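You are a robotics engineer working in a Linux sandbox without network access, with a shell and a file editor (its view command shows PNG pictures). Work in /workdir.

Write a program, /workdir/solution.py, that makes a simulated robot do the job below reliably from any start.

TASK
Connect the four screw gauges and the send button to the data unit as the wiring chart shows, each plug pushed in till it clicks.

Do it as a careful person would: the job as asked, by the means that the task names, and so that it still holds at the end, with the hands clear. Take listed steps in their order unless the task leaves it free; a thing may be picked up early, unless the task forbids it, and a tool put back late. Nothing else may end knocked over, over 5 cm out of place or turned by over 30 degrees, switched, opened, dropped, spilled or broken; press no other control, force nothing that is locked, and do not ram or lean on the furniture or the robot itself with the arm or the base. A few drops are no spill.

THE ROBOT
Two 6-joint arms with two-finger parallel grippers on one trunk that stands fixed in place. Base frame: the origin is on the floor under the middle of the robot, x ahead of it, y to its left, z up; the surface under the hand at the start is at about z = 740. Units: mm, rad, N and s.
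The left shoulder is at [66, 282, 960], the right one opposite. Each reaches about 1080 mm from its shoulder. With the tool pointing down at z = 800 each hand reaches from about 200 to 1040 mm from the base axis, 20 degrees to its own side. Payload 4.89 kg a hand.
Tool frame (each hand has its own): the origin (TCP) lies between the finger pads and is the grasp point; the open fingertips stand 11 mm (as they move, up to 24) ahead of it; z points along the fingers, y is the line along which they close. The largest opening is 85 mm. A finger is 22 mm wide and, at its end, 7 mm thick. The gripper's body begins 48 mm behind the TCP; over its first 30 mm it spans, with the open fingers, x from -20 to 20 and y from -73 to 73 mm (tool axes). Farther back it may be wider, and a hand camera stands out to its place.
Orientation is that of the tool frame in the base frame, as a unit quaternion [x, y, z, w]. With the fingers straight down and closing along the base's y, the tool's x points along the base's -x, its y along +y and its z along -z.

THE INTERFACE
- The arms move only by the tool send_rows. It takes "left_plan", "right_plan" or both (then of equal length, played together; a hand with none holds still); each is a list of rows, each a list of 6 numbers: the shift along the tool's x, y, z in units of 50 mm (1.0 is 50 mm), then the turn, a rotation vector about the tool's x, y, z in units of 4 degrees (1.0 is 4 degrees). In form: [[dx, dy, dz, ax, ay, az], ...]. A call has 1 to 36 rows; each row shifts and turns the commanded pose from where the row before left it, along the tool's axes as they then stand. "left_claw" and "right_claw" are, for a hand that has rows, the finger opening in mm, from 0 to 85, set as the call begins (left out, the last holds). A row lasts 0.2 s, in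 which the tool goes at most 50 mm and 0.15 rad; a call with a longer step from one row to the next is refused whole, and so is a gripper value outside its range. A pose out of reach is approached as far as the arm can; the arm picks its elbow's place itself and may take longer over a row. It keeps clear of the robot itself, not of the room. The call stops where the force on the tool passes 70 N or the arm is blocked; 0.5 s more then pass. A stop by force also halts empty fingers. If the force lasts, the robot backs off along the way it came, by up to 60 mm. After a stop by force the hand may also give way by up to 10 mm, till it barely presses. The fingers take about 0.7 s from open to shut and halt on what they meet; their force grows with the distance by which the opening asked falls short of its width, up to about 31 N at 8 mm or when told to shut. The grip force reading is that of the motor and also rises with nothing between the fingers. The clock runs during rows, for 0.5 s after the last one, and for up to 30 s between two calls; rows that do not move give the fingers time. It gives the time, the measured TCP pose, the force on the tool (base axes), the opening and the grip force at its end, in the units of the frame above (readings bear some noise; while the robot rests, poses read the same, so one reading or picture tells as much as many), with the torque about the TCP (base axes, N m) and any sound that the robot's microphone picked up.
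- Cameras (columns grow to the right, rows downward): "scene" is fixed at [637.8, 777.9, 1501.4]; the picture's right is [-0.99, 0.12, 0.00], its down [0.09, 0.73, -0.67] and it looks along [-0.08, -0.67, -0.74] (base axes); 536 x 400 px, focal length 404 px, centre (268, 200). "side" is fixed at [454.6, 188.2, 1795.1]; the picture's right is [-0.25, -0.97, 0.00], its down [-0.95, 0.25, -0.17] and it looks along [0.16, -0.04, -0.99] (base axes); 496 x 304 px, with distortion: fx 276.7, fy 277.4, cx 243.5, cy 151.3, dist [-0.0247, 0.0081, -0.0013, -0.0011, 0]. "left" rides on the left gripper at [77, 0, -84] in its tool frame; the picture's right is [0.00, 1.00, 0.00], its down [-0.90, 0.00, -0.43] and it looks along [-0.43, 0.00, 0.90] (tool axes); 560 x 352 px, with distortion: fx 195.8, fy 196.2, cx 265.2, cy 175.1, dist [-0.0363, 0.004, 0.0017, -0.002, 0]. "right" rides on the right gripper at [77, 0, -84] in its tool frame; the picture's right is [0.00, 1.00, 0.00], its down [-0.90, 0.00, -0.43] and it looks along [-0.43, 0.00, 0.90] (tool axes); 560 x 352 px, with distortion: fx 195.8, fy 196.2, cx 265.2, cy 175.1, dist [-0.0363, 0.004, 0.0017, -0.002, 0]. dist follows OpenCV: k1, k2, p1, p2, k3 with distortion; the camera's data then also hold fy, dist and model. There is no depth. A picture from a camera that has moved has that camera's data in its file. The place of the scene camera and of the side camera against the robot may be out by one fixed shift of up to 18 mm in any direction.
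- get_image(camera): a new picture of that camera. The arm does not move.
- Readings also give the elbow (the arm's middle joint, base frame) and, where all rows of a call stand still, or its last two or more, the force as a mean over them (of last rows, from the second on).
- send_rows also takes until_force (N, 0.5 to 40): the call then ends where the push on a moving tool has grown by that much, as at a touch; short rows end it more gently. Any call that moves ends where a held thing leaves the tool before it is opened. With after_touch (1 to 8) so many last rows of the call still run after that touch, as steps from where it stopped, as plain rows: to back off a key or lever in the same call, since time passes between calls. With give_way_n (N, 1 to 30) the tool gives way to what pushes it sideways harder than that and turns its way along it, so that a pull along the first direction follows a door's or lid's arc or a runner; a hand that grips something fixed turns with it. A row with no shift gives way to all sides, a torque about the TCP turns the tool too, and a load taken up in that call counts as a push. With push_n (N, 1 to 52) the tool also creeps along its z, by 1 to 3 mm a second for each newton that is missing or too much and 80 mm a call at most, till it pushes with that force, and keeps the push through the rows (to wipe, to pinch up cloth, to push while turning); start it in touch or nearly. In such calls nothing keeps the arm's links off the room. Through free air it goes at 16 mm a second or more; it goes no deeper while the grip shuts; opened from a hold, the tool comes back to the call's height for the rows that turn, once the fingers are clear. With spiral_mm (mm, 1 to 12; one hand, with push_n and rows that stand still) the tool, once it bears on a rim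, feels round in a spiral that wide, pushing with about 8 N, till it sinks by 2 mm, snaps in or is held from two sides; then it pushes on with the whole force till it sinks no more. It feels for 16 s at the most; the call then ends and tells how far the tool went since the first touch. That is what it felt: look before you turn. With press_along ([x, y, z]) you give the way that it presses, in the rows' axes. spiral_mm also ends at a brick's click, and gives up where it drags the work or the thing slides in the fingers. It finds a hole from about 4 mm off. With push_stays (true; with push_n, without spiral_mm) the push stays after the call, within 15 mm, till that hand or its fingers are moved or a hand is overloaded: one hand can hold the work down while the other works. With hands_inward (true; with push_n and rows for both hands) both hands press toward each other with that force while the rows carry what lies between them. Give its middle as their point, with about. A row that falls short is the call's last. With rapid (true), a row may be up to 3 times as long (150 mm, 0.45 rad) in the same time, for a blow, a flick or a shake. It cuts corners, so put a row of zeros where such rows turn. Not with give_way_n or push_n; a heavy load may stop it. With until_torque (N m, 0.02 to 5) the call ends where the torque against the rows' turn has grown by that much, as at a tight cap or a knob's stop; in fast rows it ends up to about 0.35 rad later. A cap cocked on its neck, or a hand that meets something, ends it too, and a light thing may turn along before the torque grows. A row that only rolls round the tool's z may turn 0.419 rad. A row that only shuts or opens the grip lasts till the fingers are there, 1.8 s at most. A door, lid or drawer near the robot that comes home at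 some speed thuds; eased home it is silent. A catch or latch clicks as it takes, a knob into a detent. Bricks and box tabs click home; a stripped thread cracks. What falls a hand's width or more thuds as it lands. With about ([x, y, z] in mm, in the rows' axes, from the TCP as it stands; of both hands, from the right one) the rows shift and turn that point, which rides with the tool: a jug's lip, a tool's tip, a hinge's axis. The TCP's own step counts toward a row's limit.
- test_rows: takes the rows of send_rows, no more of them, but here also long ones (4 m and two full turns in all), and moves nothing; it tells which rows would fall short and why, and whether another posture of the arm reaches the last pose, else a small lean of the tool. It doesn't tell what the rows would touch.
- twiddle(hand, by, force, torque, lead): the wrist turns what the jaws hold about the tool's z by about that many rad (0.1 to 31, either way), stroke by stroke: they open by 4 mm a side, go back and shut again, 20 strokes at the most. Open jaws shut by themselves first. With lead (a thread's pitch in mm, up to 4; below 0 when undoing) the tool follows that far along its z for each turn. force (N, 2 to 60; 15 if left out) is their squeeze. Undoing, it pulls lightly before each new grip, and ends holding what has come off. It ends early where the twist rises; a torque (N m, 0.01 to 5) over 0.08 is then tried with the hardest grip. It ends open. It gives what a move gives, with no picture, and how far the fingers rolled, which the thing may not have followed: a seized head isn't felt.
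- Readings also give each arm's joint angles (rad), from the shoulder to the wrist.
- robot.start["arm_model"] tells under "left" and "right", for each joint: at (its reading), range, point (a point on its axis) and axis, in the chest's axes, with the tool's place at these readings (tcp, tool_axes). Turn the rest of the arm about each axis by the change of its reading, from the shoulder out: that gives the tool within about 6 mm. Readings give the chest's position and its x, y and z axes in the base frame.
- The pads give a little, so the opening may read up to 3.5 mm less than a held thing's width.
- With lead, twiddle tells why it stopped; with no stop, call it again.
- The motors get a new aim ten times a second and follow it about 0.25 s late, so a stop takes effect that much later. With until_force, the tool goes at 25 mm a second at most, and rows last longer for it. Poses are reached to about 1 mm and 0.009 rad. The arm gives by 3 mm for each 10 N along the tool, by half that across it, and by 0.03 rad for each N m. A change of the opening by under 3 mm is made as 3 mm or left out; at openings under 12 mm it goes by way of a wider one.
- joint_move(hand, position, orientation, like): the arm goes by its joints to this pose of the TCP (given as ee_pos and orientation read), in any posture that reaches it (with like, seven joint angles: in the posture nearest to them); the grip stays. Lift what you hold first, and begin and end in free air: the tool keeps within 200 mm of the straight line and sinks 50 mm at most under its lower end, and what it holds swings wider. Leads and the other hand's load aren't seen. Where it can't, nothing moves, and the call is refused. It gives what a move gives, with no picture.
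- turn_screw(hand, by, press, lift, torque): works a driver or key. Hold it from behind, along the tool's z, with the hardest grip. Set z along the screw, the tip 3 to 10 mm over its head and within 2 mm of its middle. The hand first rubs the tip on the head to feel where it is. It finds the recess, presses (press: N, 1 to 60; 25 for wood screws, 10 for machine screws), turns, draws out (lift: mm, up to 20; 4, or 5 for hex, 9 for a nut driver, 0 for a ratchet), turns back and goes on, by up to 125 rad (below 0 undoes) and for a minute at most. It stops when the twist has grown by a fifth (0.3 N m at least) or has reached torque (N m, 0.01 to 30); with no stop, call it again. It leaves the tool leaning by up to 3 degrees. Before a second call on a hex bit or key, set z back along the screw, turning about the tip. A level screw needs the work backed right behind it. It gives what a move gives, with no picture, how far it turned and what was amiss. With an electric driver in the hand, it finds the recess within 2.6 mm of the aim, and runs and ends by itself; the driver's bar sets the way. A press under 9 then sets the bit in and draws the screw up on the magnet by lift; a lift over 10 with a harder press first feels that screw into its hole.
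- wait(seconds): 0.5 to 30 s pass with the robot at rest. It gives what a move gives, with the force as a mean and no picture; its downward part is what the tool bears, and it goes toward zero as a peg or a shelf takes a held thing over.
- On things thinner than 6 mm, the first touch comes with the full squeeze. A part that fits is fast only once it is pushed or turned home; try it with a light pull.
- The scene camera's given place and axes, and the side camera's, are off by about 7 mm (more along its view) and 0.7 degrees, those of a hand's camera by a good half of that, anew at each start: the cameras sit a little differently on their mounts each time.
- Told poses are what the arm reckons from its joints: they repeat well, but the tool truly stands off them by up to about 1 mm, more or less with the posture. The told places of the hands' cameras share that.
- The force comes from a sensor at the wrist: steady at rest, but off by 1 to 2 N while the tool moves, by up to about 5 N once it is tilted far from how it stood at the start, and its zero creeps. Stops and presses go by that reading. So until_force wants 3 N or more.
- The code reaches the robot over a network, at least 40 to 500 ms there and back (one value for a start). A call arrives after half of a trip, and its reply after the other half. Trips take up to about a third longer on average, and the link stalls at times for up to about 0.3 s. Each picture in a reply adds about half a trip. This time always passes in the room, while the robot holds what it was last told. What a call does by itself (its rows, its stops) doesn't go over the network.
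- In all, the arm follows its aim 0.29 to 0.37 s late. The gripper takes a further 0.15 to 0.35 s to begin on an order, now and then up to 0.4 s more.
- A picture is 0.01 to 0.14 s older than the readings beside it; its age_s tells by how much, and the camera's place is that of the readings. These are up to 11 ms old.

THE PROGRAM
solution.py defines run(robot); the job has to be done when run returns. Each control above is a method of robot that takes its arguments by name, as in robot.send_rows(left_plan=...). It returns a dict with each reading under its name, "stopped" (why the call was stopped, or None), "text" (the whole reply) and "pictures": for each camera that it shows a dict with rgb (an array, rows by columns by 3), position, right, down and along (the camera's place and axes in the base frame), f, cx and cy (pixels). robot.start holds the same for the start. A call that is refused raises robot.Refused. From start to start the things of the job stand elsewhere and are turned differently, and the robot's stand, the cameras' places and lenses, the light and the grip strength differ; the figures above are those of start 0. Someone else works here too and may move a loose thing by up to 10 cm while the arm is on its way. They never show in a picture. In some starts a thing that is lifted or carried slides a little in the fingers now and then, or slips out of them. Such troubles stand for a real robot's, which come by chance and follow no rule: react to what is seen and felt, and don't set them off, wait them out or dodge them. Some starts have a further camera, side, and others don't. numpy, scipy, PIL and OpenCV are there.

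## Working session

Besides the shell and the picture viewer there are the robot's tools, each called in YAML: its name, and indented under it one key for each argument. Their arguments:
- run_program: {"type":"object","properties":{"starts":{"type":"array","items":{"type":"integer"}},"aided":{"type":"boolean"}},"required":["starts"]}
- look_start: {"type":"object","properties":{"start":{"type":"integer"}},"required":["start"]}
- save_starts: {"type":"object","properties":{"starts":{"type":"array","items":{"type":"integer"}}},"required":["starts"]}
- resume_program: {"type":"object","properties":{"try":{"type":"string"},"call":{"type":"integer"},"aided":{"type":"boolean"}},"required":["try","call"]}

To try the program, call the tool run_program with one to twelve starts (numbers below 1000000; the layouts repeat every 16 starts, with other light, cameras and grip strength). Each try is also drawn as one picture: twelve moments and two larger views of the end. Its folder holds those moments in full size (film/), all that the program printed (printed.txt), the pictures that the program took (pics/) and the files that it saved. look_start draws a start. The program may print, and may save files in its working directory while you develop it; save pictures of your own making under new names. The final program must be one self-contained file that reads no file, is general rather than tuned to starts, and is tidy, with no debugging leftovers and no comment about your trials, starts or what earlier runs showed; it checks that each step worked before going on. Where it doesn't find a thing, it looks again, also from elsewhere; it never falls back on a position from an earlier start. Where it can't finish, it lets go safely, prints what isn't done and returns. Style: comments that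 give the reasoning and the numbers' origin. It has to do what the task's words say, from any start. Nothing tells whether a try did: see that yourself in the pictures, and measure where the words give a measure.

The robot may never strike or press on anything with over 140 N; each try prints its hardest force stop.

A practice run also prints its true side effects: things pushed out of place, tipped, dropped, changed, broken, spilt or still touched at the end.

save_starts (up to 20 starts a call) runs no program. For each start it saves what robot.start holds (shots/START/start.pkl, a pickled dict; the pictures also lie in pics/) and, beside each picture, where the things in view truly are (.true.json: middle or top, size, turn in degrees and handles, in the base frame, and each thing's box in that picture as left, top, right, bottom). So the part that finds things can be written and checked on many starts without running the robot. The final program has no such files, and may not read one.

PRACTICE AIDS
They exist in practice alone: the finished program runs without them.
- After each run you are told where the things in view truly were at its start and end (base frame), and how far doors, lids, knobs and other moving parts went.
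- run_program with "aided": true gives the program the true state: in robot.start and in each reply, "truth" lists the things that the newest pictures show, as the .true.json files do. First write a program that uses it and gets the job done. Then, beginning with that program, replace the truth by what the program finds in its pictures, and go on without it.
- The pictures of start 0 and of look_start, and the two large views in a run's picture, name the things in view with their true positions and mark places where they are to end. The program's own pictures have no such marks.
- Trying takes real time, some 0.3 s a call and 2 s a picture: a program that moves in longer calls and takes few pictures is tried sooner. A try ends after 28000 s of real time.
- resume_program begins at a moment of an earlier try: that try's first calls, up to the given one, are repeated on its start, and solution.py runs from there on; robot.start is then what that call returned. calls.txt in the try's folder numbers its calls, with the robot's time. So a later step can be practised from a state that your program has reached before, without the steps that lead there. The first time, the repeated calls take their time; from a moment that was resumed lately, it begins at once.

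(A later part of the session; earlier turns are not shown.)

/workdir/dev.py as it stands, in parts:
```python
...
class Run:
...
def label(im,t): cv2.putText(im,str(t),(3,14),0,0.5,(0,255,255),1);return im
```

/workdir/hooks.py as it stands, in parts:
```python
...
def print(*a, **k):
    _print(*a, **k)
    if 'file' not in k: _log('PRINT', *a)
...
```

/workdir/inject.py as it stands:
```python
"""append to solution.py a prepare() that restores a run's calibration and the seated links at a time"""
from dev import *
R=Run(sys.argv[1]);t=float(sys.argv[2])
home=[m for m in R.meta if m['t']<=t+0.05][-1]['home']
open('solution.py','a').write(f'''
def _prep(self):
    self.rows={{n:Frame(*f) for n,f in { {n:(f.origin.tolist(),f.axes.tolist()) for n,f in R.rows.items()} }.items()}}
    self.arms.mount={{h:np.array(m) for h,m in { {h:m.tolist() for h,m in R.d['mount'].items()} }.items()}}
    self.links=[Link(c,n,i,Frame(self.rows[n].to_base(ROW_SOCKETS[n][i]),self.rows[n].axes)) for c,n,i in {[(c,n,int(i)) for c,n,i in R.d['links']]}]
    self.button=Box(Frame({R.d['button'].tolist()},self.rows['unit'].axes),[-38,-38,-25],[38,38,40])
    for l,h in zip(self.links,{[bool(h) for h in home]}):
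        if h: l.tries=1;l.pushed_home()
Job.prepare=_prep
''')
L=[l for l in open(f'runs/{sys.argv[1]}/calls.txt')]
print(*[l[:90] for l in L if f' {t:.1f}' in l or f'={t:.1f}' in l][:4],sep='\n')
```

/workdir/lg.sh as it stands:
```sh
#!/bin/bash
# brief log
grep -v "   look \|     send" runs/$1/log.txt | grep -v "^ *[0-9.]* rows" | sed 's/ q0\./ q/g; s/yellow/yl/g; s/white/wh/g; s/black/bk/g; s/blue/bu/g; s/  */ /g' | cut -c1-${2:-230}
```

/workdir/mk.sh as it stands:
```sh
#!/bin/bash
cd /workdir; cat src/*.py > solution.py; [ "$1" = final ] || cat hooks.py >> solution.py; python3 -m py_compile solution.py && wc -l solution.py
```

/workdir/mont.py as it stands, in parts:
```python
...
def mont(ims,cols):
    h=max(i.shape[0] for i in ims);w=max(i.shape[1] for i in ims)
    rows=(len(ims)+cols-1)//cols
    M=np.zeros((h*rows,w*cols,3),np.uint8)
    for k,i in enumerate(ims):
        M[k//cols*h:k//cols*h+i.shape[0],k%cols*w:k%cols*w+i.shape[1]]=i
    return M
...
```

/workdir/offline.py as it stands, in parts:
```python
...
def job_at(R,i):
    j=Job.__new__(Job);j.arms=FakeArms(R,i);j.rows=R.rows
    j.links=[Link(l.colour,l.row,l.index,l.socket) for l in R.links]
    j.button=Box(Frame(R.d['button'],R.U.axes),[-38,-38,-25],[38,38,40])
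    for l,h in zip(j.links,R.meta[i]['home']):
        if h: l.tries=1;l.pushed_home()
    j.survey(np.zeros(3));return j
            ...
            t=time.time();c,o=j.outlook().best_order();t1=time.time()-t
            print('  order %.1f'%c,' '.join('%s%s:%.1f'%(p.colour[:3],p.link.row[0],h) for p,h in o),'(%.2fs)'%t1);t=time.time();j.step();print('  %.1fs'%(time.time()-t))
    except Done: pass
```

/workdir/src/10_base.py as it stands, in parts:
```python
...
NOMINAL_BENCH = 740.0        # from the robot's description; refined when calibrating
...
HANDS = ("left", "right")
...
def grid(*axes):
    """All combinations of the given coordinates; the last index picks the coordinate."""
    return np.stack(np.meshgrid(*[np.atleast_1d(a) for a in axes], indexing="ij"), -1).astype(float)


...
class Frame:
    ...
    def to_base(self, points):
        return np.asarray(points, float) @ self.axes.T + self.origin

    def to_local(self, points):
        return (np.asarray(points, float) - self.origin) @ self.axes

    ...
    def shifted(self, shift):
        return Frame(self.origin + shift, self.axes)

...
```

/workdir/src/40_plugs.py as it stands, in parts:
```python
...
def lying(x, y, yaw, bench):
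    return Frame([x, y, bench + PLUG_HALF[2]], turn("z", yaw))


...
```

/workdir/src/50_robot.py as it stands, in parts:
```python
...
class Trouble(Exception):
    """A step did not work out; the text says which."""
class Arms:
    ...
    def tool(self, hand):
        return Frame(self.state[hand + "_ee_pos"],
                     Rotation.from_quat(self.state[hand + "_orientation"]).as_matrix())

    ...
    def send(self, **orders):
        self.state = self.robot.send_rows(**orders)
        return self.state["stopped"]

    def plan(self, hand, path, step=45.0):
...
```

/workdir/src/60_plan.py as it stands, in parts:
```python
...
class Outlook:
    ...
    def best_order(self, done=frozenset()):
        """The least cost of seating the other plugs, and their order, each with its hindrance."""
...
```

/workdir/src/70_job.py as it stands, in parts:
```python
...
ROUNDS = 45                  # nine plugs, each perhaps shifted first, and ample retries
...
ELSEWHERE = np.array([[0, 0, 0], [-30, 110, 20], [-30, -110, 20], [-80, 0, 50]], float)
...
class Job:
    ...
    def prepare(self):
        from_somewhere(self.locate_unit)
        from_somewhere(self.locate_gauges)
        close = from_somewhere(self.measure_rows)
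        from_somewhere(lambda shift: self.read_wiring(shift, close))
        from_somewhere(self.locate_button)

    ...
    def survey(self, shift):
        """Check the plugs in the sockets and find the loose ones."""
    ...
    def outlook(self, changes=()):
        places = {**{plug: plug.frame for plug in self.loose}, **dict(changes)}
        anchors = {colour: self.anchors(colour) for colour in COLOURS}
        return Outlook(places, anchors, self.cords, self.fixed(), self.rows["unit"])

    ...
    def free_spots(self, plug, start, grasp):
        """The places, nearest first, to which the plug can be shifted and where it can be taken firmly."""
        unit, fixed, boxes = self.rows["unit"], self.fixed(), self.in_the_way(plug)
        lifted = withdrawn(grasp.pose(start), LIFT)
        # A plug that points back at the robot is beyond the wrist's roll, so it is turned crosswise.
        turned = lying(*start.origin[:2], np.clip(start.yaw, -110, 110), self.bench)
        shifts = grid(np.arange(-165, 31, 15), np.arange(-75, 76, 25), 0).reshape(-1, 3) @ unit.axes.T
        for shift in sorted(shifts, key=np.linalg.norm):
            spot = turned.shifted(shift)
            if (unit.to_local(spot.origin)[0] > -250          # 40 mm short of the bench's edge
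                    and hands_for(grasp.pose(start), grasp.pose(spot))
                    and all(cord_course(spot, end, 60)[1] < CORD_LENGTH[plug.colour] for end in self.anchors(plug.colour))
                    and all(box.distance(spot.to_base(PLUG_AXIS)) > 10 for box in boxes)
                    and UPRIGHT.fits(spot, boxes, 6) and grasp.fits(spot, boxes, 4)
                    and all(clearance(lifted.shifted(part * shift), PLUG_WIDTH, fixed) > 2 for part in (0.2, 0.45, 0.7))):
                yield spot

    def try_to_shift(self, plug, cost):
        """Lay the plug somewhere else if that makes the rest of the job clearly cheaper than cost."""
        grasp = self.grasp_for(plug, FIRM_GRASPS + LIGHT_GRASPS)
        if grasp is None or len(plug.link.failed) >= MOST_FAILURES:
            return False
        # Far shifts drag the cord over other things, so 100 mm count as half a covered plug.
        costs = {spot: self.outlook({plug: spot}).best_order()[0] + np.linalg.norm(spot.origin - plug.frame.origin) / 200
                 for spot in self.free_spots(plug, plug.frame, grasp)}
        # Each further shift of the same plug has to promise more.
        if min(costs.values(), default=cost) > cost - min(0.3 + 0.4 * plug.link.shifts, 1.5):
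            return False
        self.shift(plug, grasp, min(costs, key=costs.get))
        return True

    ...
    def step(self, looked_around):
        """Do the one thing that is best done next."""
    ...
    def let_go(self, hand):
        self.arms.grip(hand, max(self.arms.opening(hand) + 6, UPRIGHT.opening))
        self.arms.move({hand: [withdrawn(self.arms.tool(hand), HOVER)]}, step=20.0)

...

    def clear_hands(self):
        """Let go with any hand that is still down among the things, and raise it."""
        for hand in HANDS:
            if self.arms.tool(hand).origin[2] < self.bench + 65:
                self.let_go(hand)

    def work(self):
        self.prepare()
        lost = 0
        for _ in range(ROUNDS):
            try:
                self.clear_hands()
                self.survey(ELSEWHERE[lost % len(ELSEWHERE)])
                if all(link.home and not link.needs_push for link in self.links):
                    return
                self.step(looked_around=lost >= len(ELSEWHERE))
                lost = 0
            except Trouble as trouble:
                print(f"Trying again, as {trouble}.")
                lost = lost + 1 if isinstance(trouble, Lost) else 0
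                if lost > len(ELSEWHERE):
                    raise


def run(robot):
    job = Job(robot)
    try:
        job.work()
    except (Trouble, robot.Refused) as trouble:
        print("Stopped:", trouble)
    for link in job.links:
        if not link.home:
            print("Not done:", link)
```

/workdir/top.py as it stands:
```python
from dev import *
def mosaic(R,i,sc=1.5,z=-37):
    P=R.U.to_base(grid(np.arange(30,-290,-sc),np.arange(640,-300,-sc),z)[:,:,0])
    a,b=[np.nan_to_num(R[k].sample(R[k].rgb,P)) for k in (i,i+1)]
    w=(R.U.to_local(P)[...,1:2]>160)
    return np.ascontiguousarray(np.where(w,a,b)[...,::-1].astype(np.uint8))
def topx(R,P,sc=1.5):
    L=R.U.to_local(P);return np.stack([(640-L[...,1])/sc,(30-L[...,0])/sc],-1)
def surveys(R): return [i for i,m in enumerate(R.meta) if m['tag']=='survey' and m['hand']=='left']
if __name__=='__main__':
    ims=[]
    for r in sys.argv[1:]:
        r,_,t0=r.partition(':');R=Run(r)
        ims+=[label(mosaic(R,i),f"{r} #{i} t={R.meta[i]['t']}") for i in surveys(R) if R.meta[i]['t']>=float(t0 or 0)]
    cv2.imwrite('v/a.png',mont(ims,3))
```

```bash
cd /workdir && ./lg.sh 016_start37 200 | awk '$1>400' | head -14; grep -n " 4[34][0-9]\.[0-9] s" runs/016_start37/calls.txt | cut -c1-70 | head -20
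```

```text
 405.7 close wh(-169,-113,-107 q89) err [ 0.3 -1.1 -0.1] tilt 90
 423.1 held err [ 0.3 -0.3 -0.2] tilt 90
 437.2 SURVEY yl(-222,-60,-85 q91) yl(-253,329,95 q92) bu(-171,-6,-156 q89) || redg:0.1/89 blug:0.4/87 whig:0.2/89 redu:0.8/88 whiu:1.1/86 blau:-0.5/67
 437.2 order 0.8 bluu:0.4 yelg:0.4 yelu:0.0
 437.2 CONNECT bu(-171,-6,-156 q89) unit 3 (20, 0.0, -2.0)
 437.2 PRINT Trying again, as neither hand reaches the plug and its place.
 440.8 SURVEY yl(-222,-61,-85 q91) yl(-253,328,96 q92) bu(-171,-6,-156 q89) || redg:0.3/90 blug:0.8/88 whig:0.1/89 redu:0.6/89 whiu:0.3/84 bluu:-5.7/0! blau:0.1/66
 440.8 order 0.7 bluu:0.2 yelg:0.4 yelu:0.0
 440.8 CONNECT bu(-171,-6,-156 q89) unit 3 (20, 0.0, -2.0)
 440.8 PRINT Trying again, as neither hand reaches the plug and its place.
 444.6 SURVEY yl(-222,-60,-85 q91) yl(-253,329,96 q92) bu(-171,-6,-156 q90) || redg:0.2/89 blug:0.3/87 whig:-0.1/89 redu:0.7/89 whiu:0.7/84 bluu:-3.5/0! blau:-0.2/66
 444.6 order 0.8 bluu:0.4 yelg:0.3 yelu:0.0
 444.6 CONNECT bu(-171,-6,-156 q90) unit 3 (20, 0.0, -2.0)
 444.6 PRINT Trying again, as neither hand reaches the plug and its place.
170:170 430.6 s send_rows
171:171 433.0 s send_rows
172:172 435.0 s send_rows
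173:173 437.2 s send_rows
174:174 437.5 s get_image
175:175 438.0 s get_image
176:176 440.8 s send_rows
177:177 441.0 s get_image
178:178 441.4 s get_image
179:179 444.6 s send_rows
180:180 444.9 s get_image
181:181 445.4 s get_image
182:182 448.3 s send_rows
183:183 448.6 s get_image
184:184 449.0 s get_image
```

```bash
cd /workdir && ./mk.sh && python3 inject.py 016_start37 437.2
```

```text
1536 solution.py
173 437.2 s send_rows
```

resume_program:
  try: "016_start37"
  call: 172
  aided: true

```text
start 37: the program ran to its end; ended at 1737 s after 512 calls; force stops 0; side effects: none; picture: runs/019_start37/film.png
truly, at the start (base frame, mm): red lead middle [806.0, 182.0, 743.0]; red plug middle [751.0, 429.0, 748.0], turned -77.0 degrees; red plug middle [860.0, -66.0, 748.0], turned -72.0 degrees; blue lead middle [862.0, 119.0, 743.0]; blue plug middle [879.0, 381.0, 748.0], turned -82.0 degrees; blue plug middle [843.0, -143.0, 748.0], turned -95.0 degrees; yellow lead middle [673.0, 29.0, 743.0]; yellow plug middle [657.0, 222.0, 748.0], turned -103.0 degrees; yellow plug middle [688.0, -164.0, 748.0], turned -32.0 degrees; white lead middle [867.0, 37.0, 744.0]; white plug middle [854.0, 241.0, 748.0], turned -80.0 degrees; white plug middle [883.0, -166.0, 748.0], turned -88.0 degrees; black lead middle [814.0, -342.0, 743.0]; black plug middle [786.0, -255.0, 748.0], turned 52.0 degrees
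truly, at the end (base frame, mm): red lead middle [814.0, 134.0, 766.0]; red plug middle [894.0, 330.0, 785.0], turned -3.0 degrees; red plug middle [894.0, -61.0, 785.0], turned 95.0 degrees; blue lead middle [821.0, 59.0, 758.0]; blue plug middle [894.0, 260.0, 785.0], turned 48.0 degrees; blue plug middle [894.0, -149.0, 785.0], turned -89.0 degrees; yellow lead middle [803.0, 83.0, 767.0]; yellow plug middle [894.0, 190.0, 785.0], turned 137.0 degrees; yellow plug middle [894.0, -17.0, 785.0], turned 42.0 degrees; white lead middle [802.0, 4.0, 761.0]; white plug middle [894.0, 120.0, 785.0], turned -5.0 degrees; white plug middle [894.0, -105.0, 785.0], turned -77.0 degrees; black lead middle [820.0, -255.0, 762.0]; black plug middle [896.0, -193.0, 785.0], turned 113.0 degrees; wiring chart middle [1170.0, -96.0, 908.0], turned -107.0 degrees
t 1735.9 pics 129 pushes 8 shifts 37 tries [1, 1, 1, 1, 1, 1, 3, 1, 1] cpu 151
```

```bash
cd /workdir && ./lg.sh 019_start37 130 | grep -v "close\|held" | sed 's/||.*//' | head -30;  ./lg.sh 019_start37 130 | grep "SHIFT\|CONN" | tail -14; python3 - <<'E'
from top import *
R=Run('019_start37');S=surveys(R)
cv2.imwrite('v/a.png',mont([label(mosaic(R,i),f"#{i} t={R.meta[i]['t']}") for i in S[:5]+S[-5:-1]],3))
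E
```

```text
 437.2 SURVEY yl(-253,328,95 q93) yl(-222,-61,-85 q91) bu(-171,-6,-156 q90) 
 437.2 order 3.8 bluu:3.2 yelg:0.5 yelu:0.0
 437.2 SHIFT bu(-171,-6,-156 q90) (20, 5, -3.0, 0.0) to [-156.2 -6.4]
 467.5 SURVEY yl(-222,-61,-85 q91) yl(-253,329,95 q93) bu(-161,-14,-155 q90) 
 467.5 order 3.8 bluu:3.2 yelg:0.5 yelu:0.0
 467.5 SHIFT bu(-161,-14,-155 q90) (20, 5, -3.0, 0.0) to [-146.3 -13.5]
 497.2 SURVEY yl(-222,-61,-85 q92) yl(-253,329,95 q93) bu(-152,-20,-150 q90) 
 497.2 order 3.8 bluu:3.2 yelg:0.5 yelu:0.0
 497.2 SHIFT bu(-152,-20,-150 q90) (20, 10, -3.0, 0.0) to [-136.7 -19.8]
 527.4 SURVEY yl(-253,328,96 q93) yl(-222,-60,-85 q91) bu(-143,-24,-147 q89) 
 527.4 order 3.6 bluu:3.2 yelg:0.3 yelu:0.0
 527.4 SHIFT bu(-143,-24,-147 q89) (20, 10, -3.0, 0.0) to [-127.7 -24.1]
 557.6 SURVEY yl(-222,-60,-85 q91) yl(-253,329,96 q92) bu(-133,-28,-144 q89) 
 557.6 order 3.8 bluu:3.2 yelg:0.5 yelu:0.0
 557.6 SHIFT bu(-133,-28,-144 q89) (20, 10, -3.0, 0.0) to [-132.9 -3.3]
 587.5 SURVEY yl(-222,-60,-86 q91) yl(-253,328,95 q92) bu(-139,-10,-154 q90) 
 587.5 order 4.0 bluu:3.4 yelg:0.5 yelu:0.0
 587.5 SHIFT bu(-139,-10,-154 q90) (20, 10, -3.0, 0.0) to [-154.1 15.4]
 617.5 SURVEY yl(-253,328,95 q93) yl(-222,-61,-85 q91) bu(-160,8,-164 q90) 
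 617.5 order 3.8 bluu:3.2 yelg:0.5 yelu:0.0
 617.5 SHIFT bu(-160,8,-164 q90) (20, 10, -3.0, 0.0) to [-144.8 7.6]
 647.9 SURVEY yl(-253,328,95 q93) yl(-222,-60,-85 q91) bu(-152,-1,-160 q90) 
 647.9 order 3.8 bluu:3.2 yelg:0.5 yelu:0.0
 647.9 SHIFT bu(-152,-1,-160 q90) (20, 10, -3.0, 0.0) to [-137.1 -0.9]
 678.5 SURVEY yl(-222,-61,-86 q91) yl(-253,328,95 q93) bu(-142,-9,-154 q90) 
 678.5 order 4.0 bluu:3.4 yelg:0.5 yelu:0.0
 678.5 PUSH AGAIN wh plug into socket 3 from the left of the unit 1.2074404511762729
 699.7 SURVEY yl(-253,328,95 q92) yl(-222,-60,-85 q91) bu(-142,-9,-154 q91) 
 699.7 order 3.7 bluu:3.2 yelg:0.3 yelu:0.0
 699.7 SHIFT bu(-142,-9,-154 q91) (20, 10, -3.0, 0.0) to [-141.9 16.2]
1263.3 SHIFT bu(-160,9,-162 q90) (20, 5, -3.0, 0.0) to [-145.2 8.7]
1315.4 SHIFT bu(-151,0,-158 q90) (20, 10, -3.0, 0.0) to [-136.1 0.2]
1346.4 SHIFT bu(-143,-6,-154 q90) (20, 10, -3.0, 0.0) to [-157.6 18.7]
1378.0 SHIFT bu(-166,10,-164 q90) (20, 5, -3.0, 0.0) to [-150.8 10. ]
1409.4 SHIFT bu(-156,4,-160 q91) (20, 10, -3.0, 0.0) to [-141.4 3.8]
1441.3 SHIFT bu(-148,-3,-156 q90) (20, 10, -3.0, 0.0) to [-147.9 21.8]
1471.2 SHIFT bu(-154,11,-164 q90) (20, 10, -3.0, 0.0) to [-139.3 11. ]
1500.9 SHIFT bu(-145,3,-158 q91) (20, 10, -3.0, 0.0) to [-159.9 27.9]
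1531.4 SHIFT bu(-167,18,-167 q90) (20, 5, -3.0, 0.0) to [-152.2 18. ]
1561.8 SHIFT bu(-158,9,-164 q90) (20, 10, -3.0, 0.0) to [-143.4 9. ]
1591.4 SHIFT bu(-149,0,-158 q91) (20, 10, -3.0, 0.0) to [-149. -24.6]
1621.5 CONNECT bu(-155,-29,-143 q89) unit 3 (20, -10, -3.0, 0.0)
1657.5 CONNECT yl(-253,329,95 q93) gauges 2 (20, 0.0, -3.0, 0.0)
1697.2 CONNECT yl(-216,2,-105 q93) unit 0 (20, 0.0, -3.0, 0.0)
```

View /workdir/v/a.png

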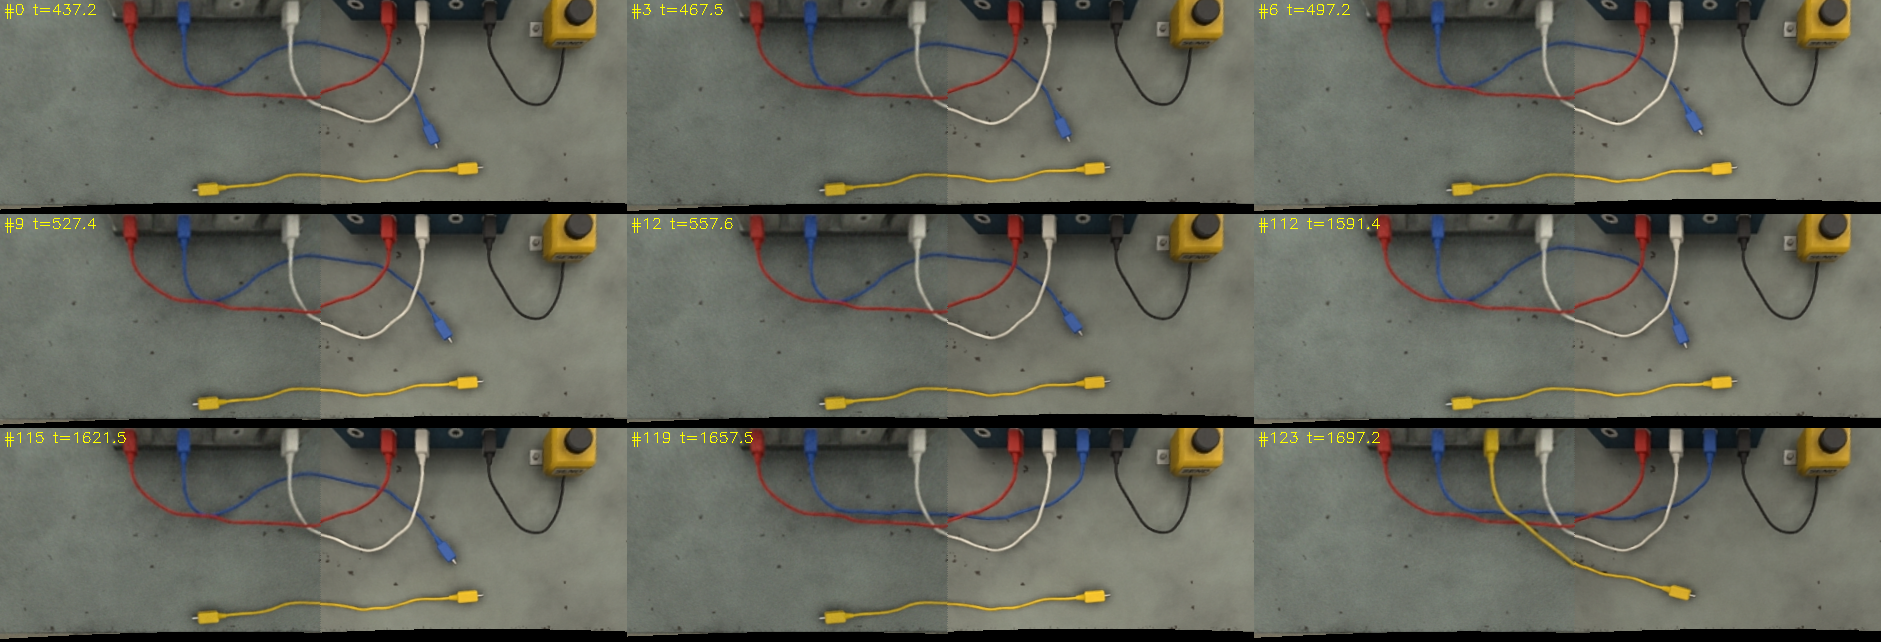

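```bash
cd /workdir && python3 - <<'E'
p='src/70_job.py';s=open(p).read()
old=s[s.index('        # A plug that points back at the robot'):s.index('            spot = turned.shifted(shift)')]
new='''        # A plug that points back at the robot is beyond the wrist's roll, so it is turned crosswise.
        # Turned on the spot it would spring back, so it swings about its cord, 130 mm behind it.
        turned = lying(*start.to_base([-130, 0, 0])[:2], np.clip(start.yaw, -115, 115), self.bench)
        turned = turned.shifted(130 * turned.axes[:, 0])
        shifts = grid(np.arange(-165, 31, 15), np.arange(-75, 76, 25), 0).reshape(-1, 3) @ unit.axes.T
        for shift in sorted(shifts, key=np.linalg.norm):
'''
s=s.replace(old,new,1)
s=s.replace('''            spot = turned.shifted(shift)
''','''            spot = turned.shifted(shift)
            way = spot.origin - start.origin
''',1)
s=s.replace('lifted.shifted(part * shift)','lifted.shifted(part * way)')
old=s[s.index('        # Far shifts drag the cord'):s.index('        if min(costs.values()')]
new='''        # Far shifts drag the cord over other things, so 100 mm count as half a covered plug.
        # Each further shift of the same plug has to go farther and promise more.
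        ways = {spot: np.linalg.norm(spot.origin - plug.frame.origin) for spot in self.free_spots(plug, plug.frame, grasp)}
        costs = {spot: self.outlook({plug: spot}).best_order()[0] + way / 200
                 for spot, way in ways.items() if way > min(20 * plug.link.shifts, 70)}
'''
s=s.replace(old,new,1)
open(p,'w').write(s)
E
./mk.sh && python3 inject.py 016_start37 437.2
```

```text
1540 solution.py
173 437.2 s send_rows
```

resume_program:
  try: "016_start37"
  call: 172
  aided: true

```text
start 37: the program ran to its end; ended at 664 s after 95 calls; force stops 0; side effects: none; picture: runs/020_start37/film.png
truly, at the start (base frame, mm): red lead middle [806.0, 182.0, 743.0]; red plug middle [751.0, 429.0, 748.0], turned -77.0 degrees; red plug middle [860.0, -66.0, 748.0], turned -72.0 degrees; blue lead middle [862.0, 119.0, 743.0]; blue plug middle [879.0, 381.0, 748.0], turned -82.0 degrees; blue plug middle [843.0, -143.0, 748.0], turned -95.0 degrees; yellow lead middle [673.0, 29.0, 743.0]; yellow plug middle [657.0, 222.0, 748.0], turned -103.0 degrees; yellow plug middle [688.0, -164.0, 748.0], turned -32.0 degrees; white lead middle [867.0, 37.0, 744.0]; white plug middle [854.0, 241.0, 748.0], turned -80.0 degrees; white plug middle [883.0, -166.0, 748.0], turned -88.0 degrees; black lead middle [814.0, -342.0, 743.0]; black plug middle [786.0, -255.0, 748.0], turned 52.0 degrees
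truly, at the end (base frame, mm): red lead middle [814.0, 134.0, 767.0]; red plug middle [894.0, 330.0, 785.0], turned 21.0 degrees; red plug middle [894.0, -61.0, 785.0], turned 81.0 degrees; blue lead middle [821.0, 59.0, 758.0]; blue plug middle [894.0, 260.0, 785.0], turned 74.0 degrees; blue plug middle [894.0, -149.0, 785.0], turned -84.0 degrees; yellow lead middle [803.0, 83.0, 767.0]; yellow plug middle [894.0, 190.0, 785.0], turned 86.0 degrees; yellow plug middle [894.0, -17.0, 785.0], turned 22.0 degrees; white lead middle [802.0, 4.0, 761.0]; white plug middle [894.0, 120.0, 785.0], turned -131.0 degrees; white plug middle [894.0, -105.0, 785.0], turned -32.0 degrees; black lead middle [820.0, -255.0, 762.0]; black plug middle [896.0, -193.0, 785.0], turned 113.0 degrees; wiring chart middle [1170.0, -96.0, 908.0], turned -107.0 degrees
t 663.0 pics 25 pushes 7 shifts 3 tries [1, 1, 1, 1, 1, 1, 2, 1, 1] cpu 16
```

```bash
cd /workdir && ./lg.sh 020_start37 150 | grep -v "close\|held" | sed 's/||.*//' | head -20
```

```text
 437.2 SURVEY yl(-253,328,95 q93) yl(-222,-61,-85 q91) bu(-171,-6,-156 q90) 
 437.2 order 4.0 bluu:3.4 yelg:0.5 yelu:0.0
 437.2 SHIFT bu(-171,-6,-156 q90) (20, 5, -3.0, 0.0) to [-167.5 4.2]
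 466.9 SURVEY yl(-253,328,96 q93) yl(-222,-61,-85 q91) bu(-174,-2,-161 q90) 
 466.9 order 3.8 bluu:3.2 yelg:0.5 yelu:0.0
 466.9 SHIFT bu(-174,-2,-161 q90) (20, 5, -3.0, 0.0) to [-151.3 -1.5]
 497.0 SURVEY yl(-253,329,95 q93) yl(-222,-61,-85 q91) bu(-157,-8,-156 q90) 
 497.0 order 3.8 bluu:3.2 yelg:0.5 yelu:0.0
 497.0 SHIFT bu(-157,-8,-156 q90) (20, 10, -3.0, 0.0) to [-152.9 -48.2]
 527.1 SURVEY yl(-253,329,96 q93) yl(-222,-60,-85 q91) bu(-156,-52,-135 q89) 
 527.1 order 1.0 bluu:0.4 yelg:0.5 yelu:0.0
 527.1 PUSH AGAIN wh plug into socket 3 from the left of the unit 1.0298415094042235
 547.9 SURVEY yl(-253,329,95 q93) yl(-222,-60,-85 q91) bu(-156,-52,-135 q89) 
 547.9 order 0.7 bluu:0.2 yelg:0.5 yelu:0.0
 547.9 CONNECT bu(-156,-52,-135 q89) unit 3 (20, 0.0, -3.0, 0.0)
 583.5 SURVEY yl(-253,328,96 q93) yl(-222,-61,-85 q90) 
 583.5 order 0.5 yelg:0.5 yelu:0.0
 583.5 CONNECT yl(-253,328,96 q93) gauges 2 (20, 0.0, -3.0, 0.0)
 623.3 SURVEY yl(-214,1,-105 q93) 
 623.3 order 0.4 yelu:0.4
```

```bash
cd /workdir && python3 - <<'E'
p='src/70_job.py';s=open(p).read()
old=s[s.index('        # A plug that points back at the robot'):s.index('            if (unit.to_local(spot.origin)[0] > -250')]
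new='''        shifts = grid(np.arange(-165, 31, 15), np.arange(-100, 101, 25), 0).reshape(-1, 3) @ unit.axes.T
        for shift in sorted(shifts, key=np.linalg.norm):
            # A plug that points back at the robot is beyond the wrist's roll and has to be turned.
            # Turned on the spot it would spring back, so it swings about its cord, 130 mm behind it.
            swung = 130 * start.axes[:, 0] + shift
            yaw = start.yaw if abs(start.yaw) < 130 else np.degrees(np.arctan2(swung[1], swung[0]))
            spot = lying(*(start.origin + shift)[:2], yaw, self.bench)
'''
s=s.replace(old,new,1)
s=s.replace('lifted.shifted(part * way)','lifted.shifted(part * shift)')
s=s.replace('''            if (unit.to_local(spot.origin)[0] > -250          # 40 mm short of the bench's edge
''','''            if (abs(yaw) < 130 and unit.to_local(spot.origin)[0] > -250       # 40 mm short of the bench's edge
''')
open(p,'w').write(s)
E
./mk.sh && python3 offline.py 016_start37 016_start32 016_start39 016_start41 016_start44 016_start47 2>&1 | cut -c1-170; sed -i 's/j.step()/j.step(False)/; s/j.rows=R.rows/j.rows=R.rows;j.misses=np.empty((0,3))/' offline.py
```

```text
1539 solution.py
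Traceback (most recent call last):
  File "/workdir/offline.py", line 16, in <module>
    r,_,n=r.partition(':');R=Run(r);j=job_at(R,surveys(R)[int(n or 0)])
                                      ~~~~~~^^^^^^^^^^^^^^^^^^^^^^^^^^^
  File "/workdir/offline.py", line 12, in job_at
    j.survey(np.zeros(3));return j
    ~~~~~~~~^^^^^^^^^^^^^
  File "/workdir/src/70_job.py", line 179, in survey
    for plug in sorted(found, key=lambda p: p.distance / 1000 - p.quality + nearness(self.misses, p.frame, 8, 12)):
                ~~~~~~^^^^^^^^^^^^^^^^^^^^^^^^^^^^^^^^^^^^^^^^^^^^^^^^^^^^^^^^^^^^^^^^^^^^^^^^^^^^^^^^^^^^^^^^^^^^
  File "/workdir/src/70_job.py", line 179, in <lambda>
    for plug in sorted(found, key=lambda p: p.distance / 1000 - p.quality + nearness(self.misses, p.frame, 8, 12)):
                                                                                     ^^^^^^^^^^^
AttributeError: 'Job' object has no attribute 'misses'
```

```bash
cd /workdir && python3 - <<'E'
p='src/70_job.py';s=open(p).read()
old=s[s.index('    def clear_hands(self):'):]
new='''    def clear_hands(self):
        """Let go with any hand that is still down among the things, and raise it."""
        for hand in HANDS:
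            if self.arms.tool(hand).origin[2] < NOMINAL_BENCH + 75:
                self.let_go(hand)

    def work(self):
        """Look, do one step and look again, until the last look finds every plug home."""
        self.prepare()
        lost = 0
        for _ in range(ROUNDS):
            try:
                self.clear_hands()
                self.survey(ELSEWHERE[lost % len(ELSEWHERE)])
                if all(link.home and not link.needs_push for link in self.links):
                    return
                self.step(looked_around=lost >= len(ELSEWHERE))
                lost = 0
            except Trouble as trouble:
                lost = lost + 1 if isinstance(trouble, Lost) else 0
                if lost > len(ELSEWHERE):
                    raise
                print(f"Trying again, as {trouble}.")
        raise Trouble("too many steps went wrong")

    def give_up(self, trouble):
        print(f"Stopped, as {trouble}.")
        for task in [link for link in self.links if not link.home] if self.links else ["all of the wiring"]:
            print("Not done:", task)
        with contextlib.suppress(Trouble):
            self.clear_hands()


def run(robot):
    job = Job(robot)
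    try:
        job.work()
    except Trouble as trouble:
        job.give_up(trouble)
    else:
        print("All plugs clicked and are seen to sit in their sockets.")
'''
s=s.replace(old,new,1)
open(p,'w').write(s)
p='src/50_robot.py';s=open(p).read()
s=s.replace('''        self.state = self.robot.send_rows(**orders)
        return self.state["stopped"]
''','''        """Play rows; returns why they were stopped, if they were."""
        try:
            self.state = self.robot.send_rows(**orders)
        except self.robot.Refused as refusal:
            raise Trouble(f"a move was refused: {refusal}") from refusal
        return self.state["stopped"]
''')
open(p,'w').write(s)
p='src/10_base.py';s=open(p).read()
s='''"""Wire the four screw gauges and the send button to the data unit, as the wiring chart shows.

Only the two hand cameras are used. They find the rows of sockets, calibrate themselves on
them and read the chart. Then the robot looks at the bench, does the one step that is best
done next (connect a plug, shift one that is hemmed in, push one home again) and looks again.
A plug counts as connected once it has clicked and the last look still shows it home.

Lengths are in mm, angles in degrees and forces in N, unless a comment says otherwise.
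"""
import contextlib
'''+s
open(p,'w').write(s)
E
./mk.sh
```

```text
1561 solution.py
```

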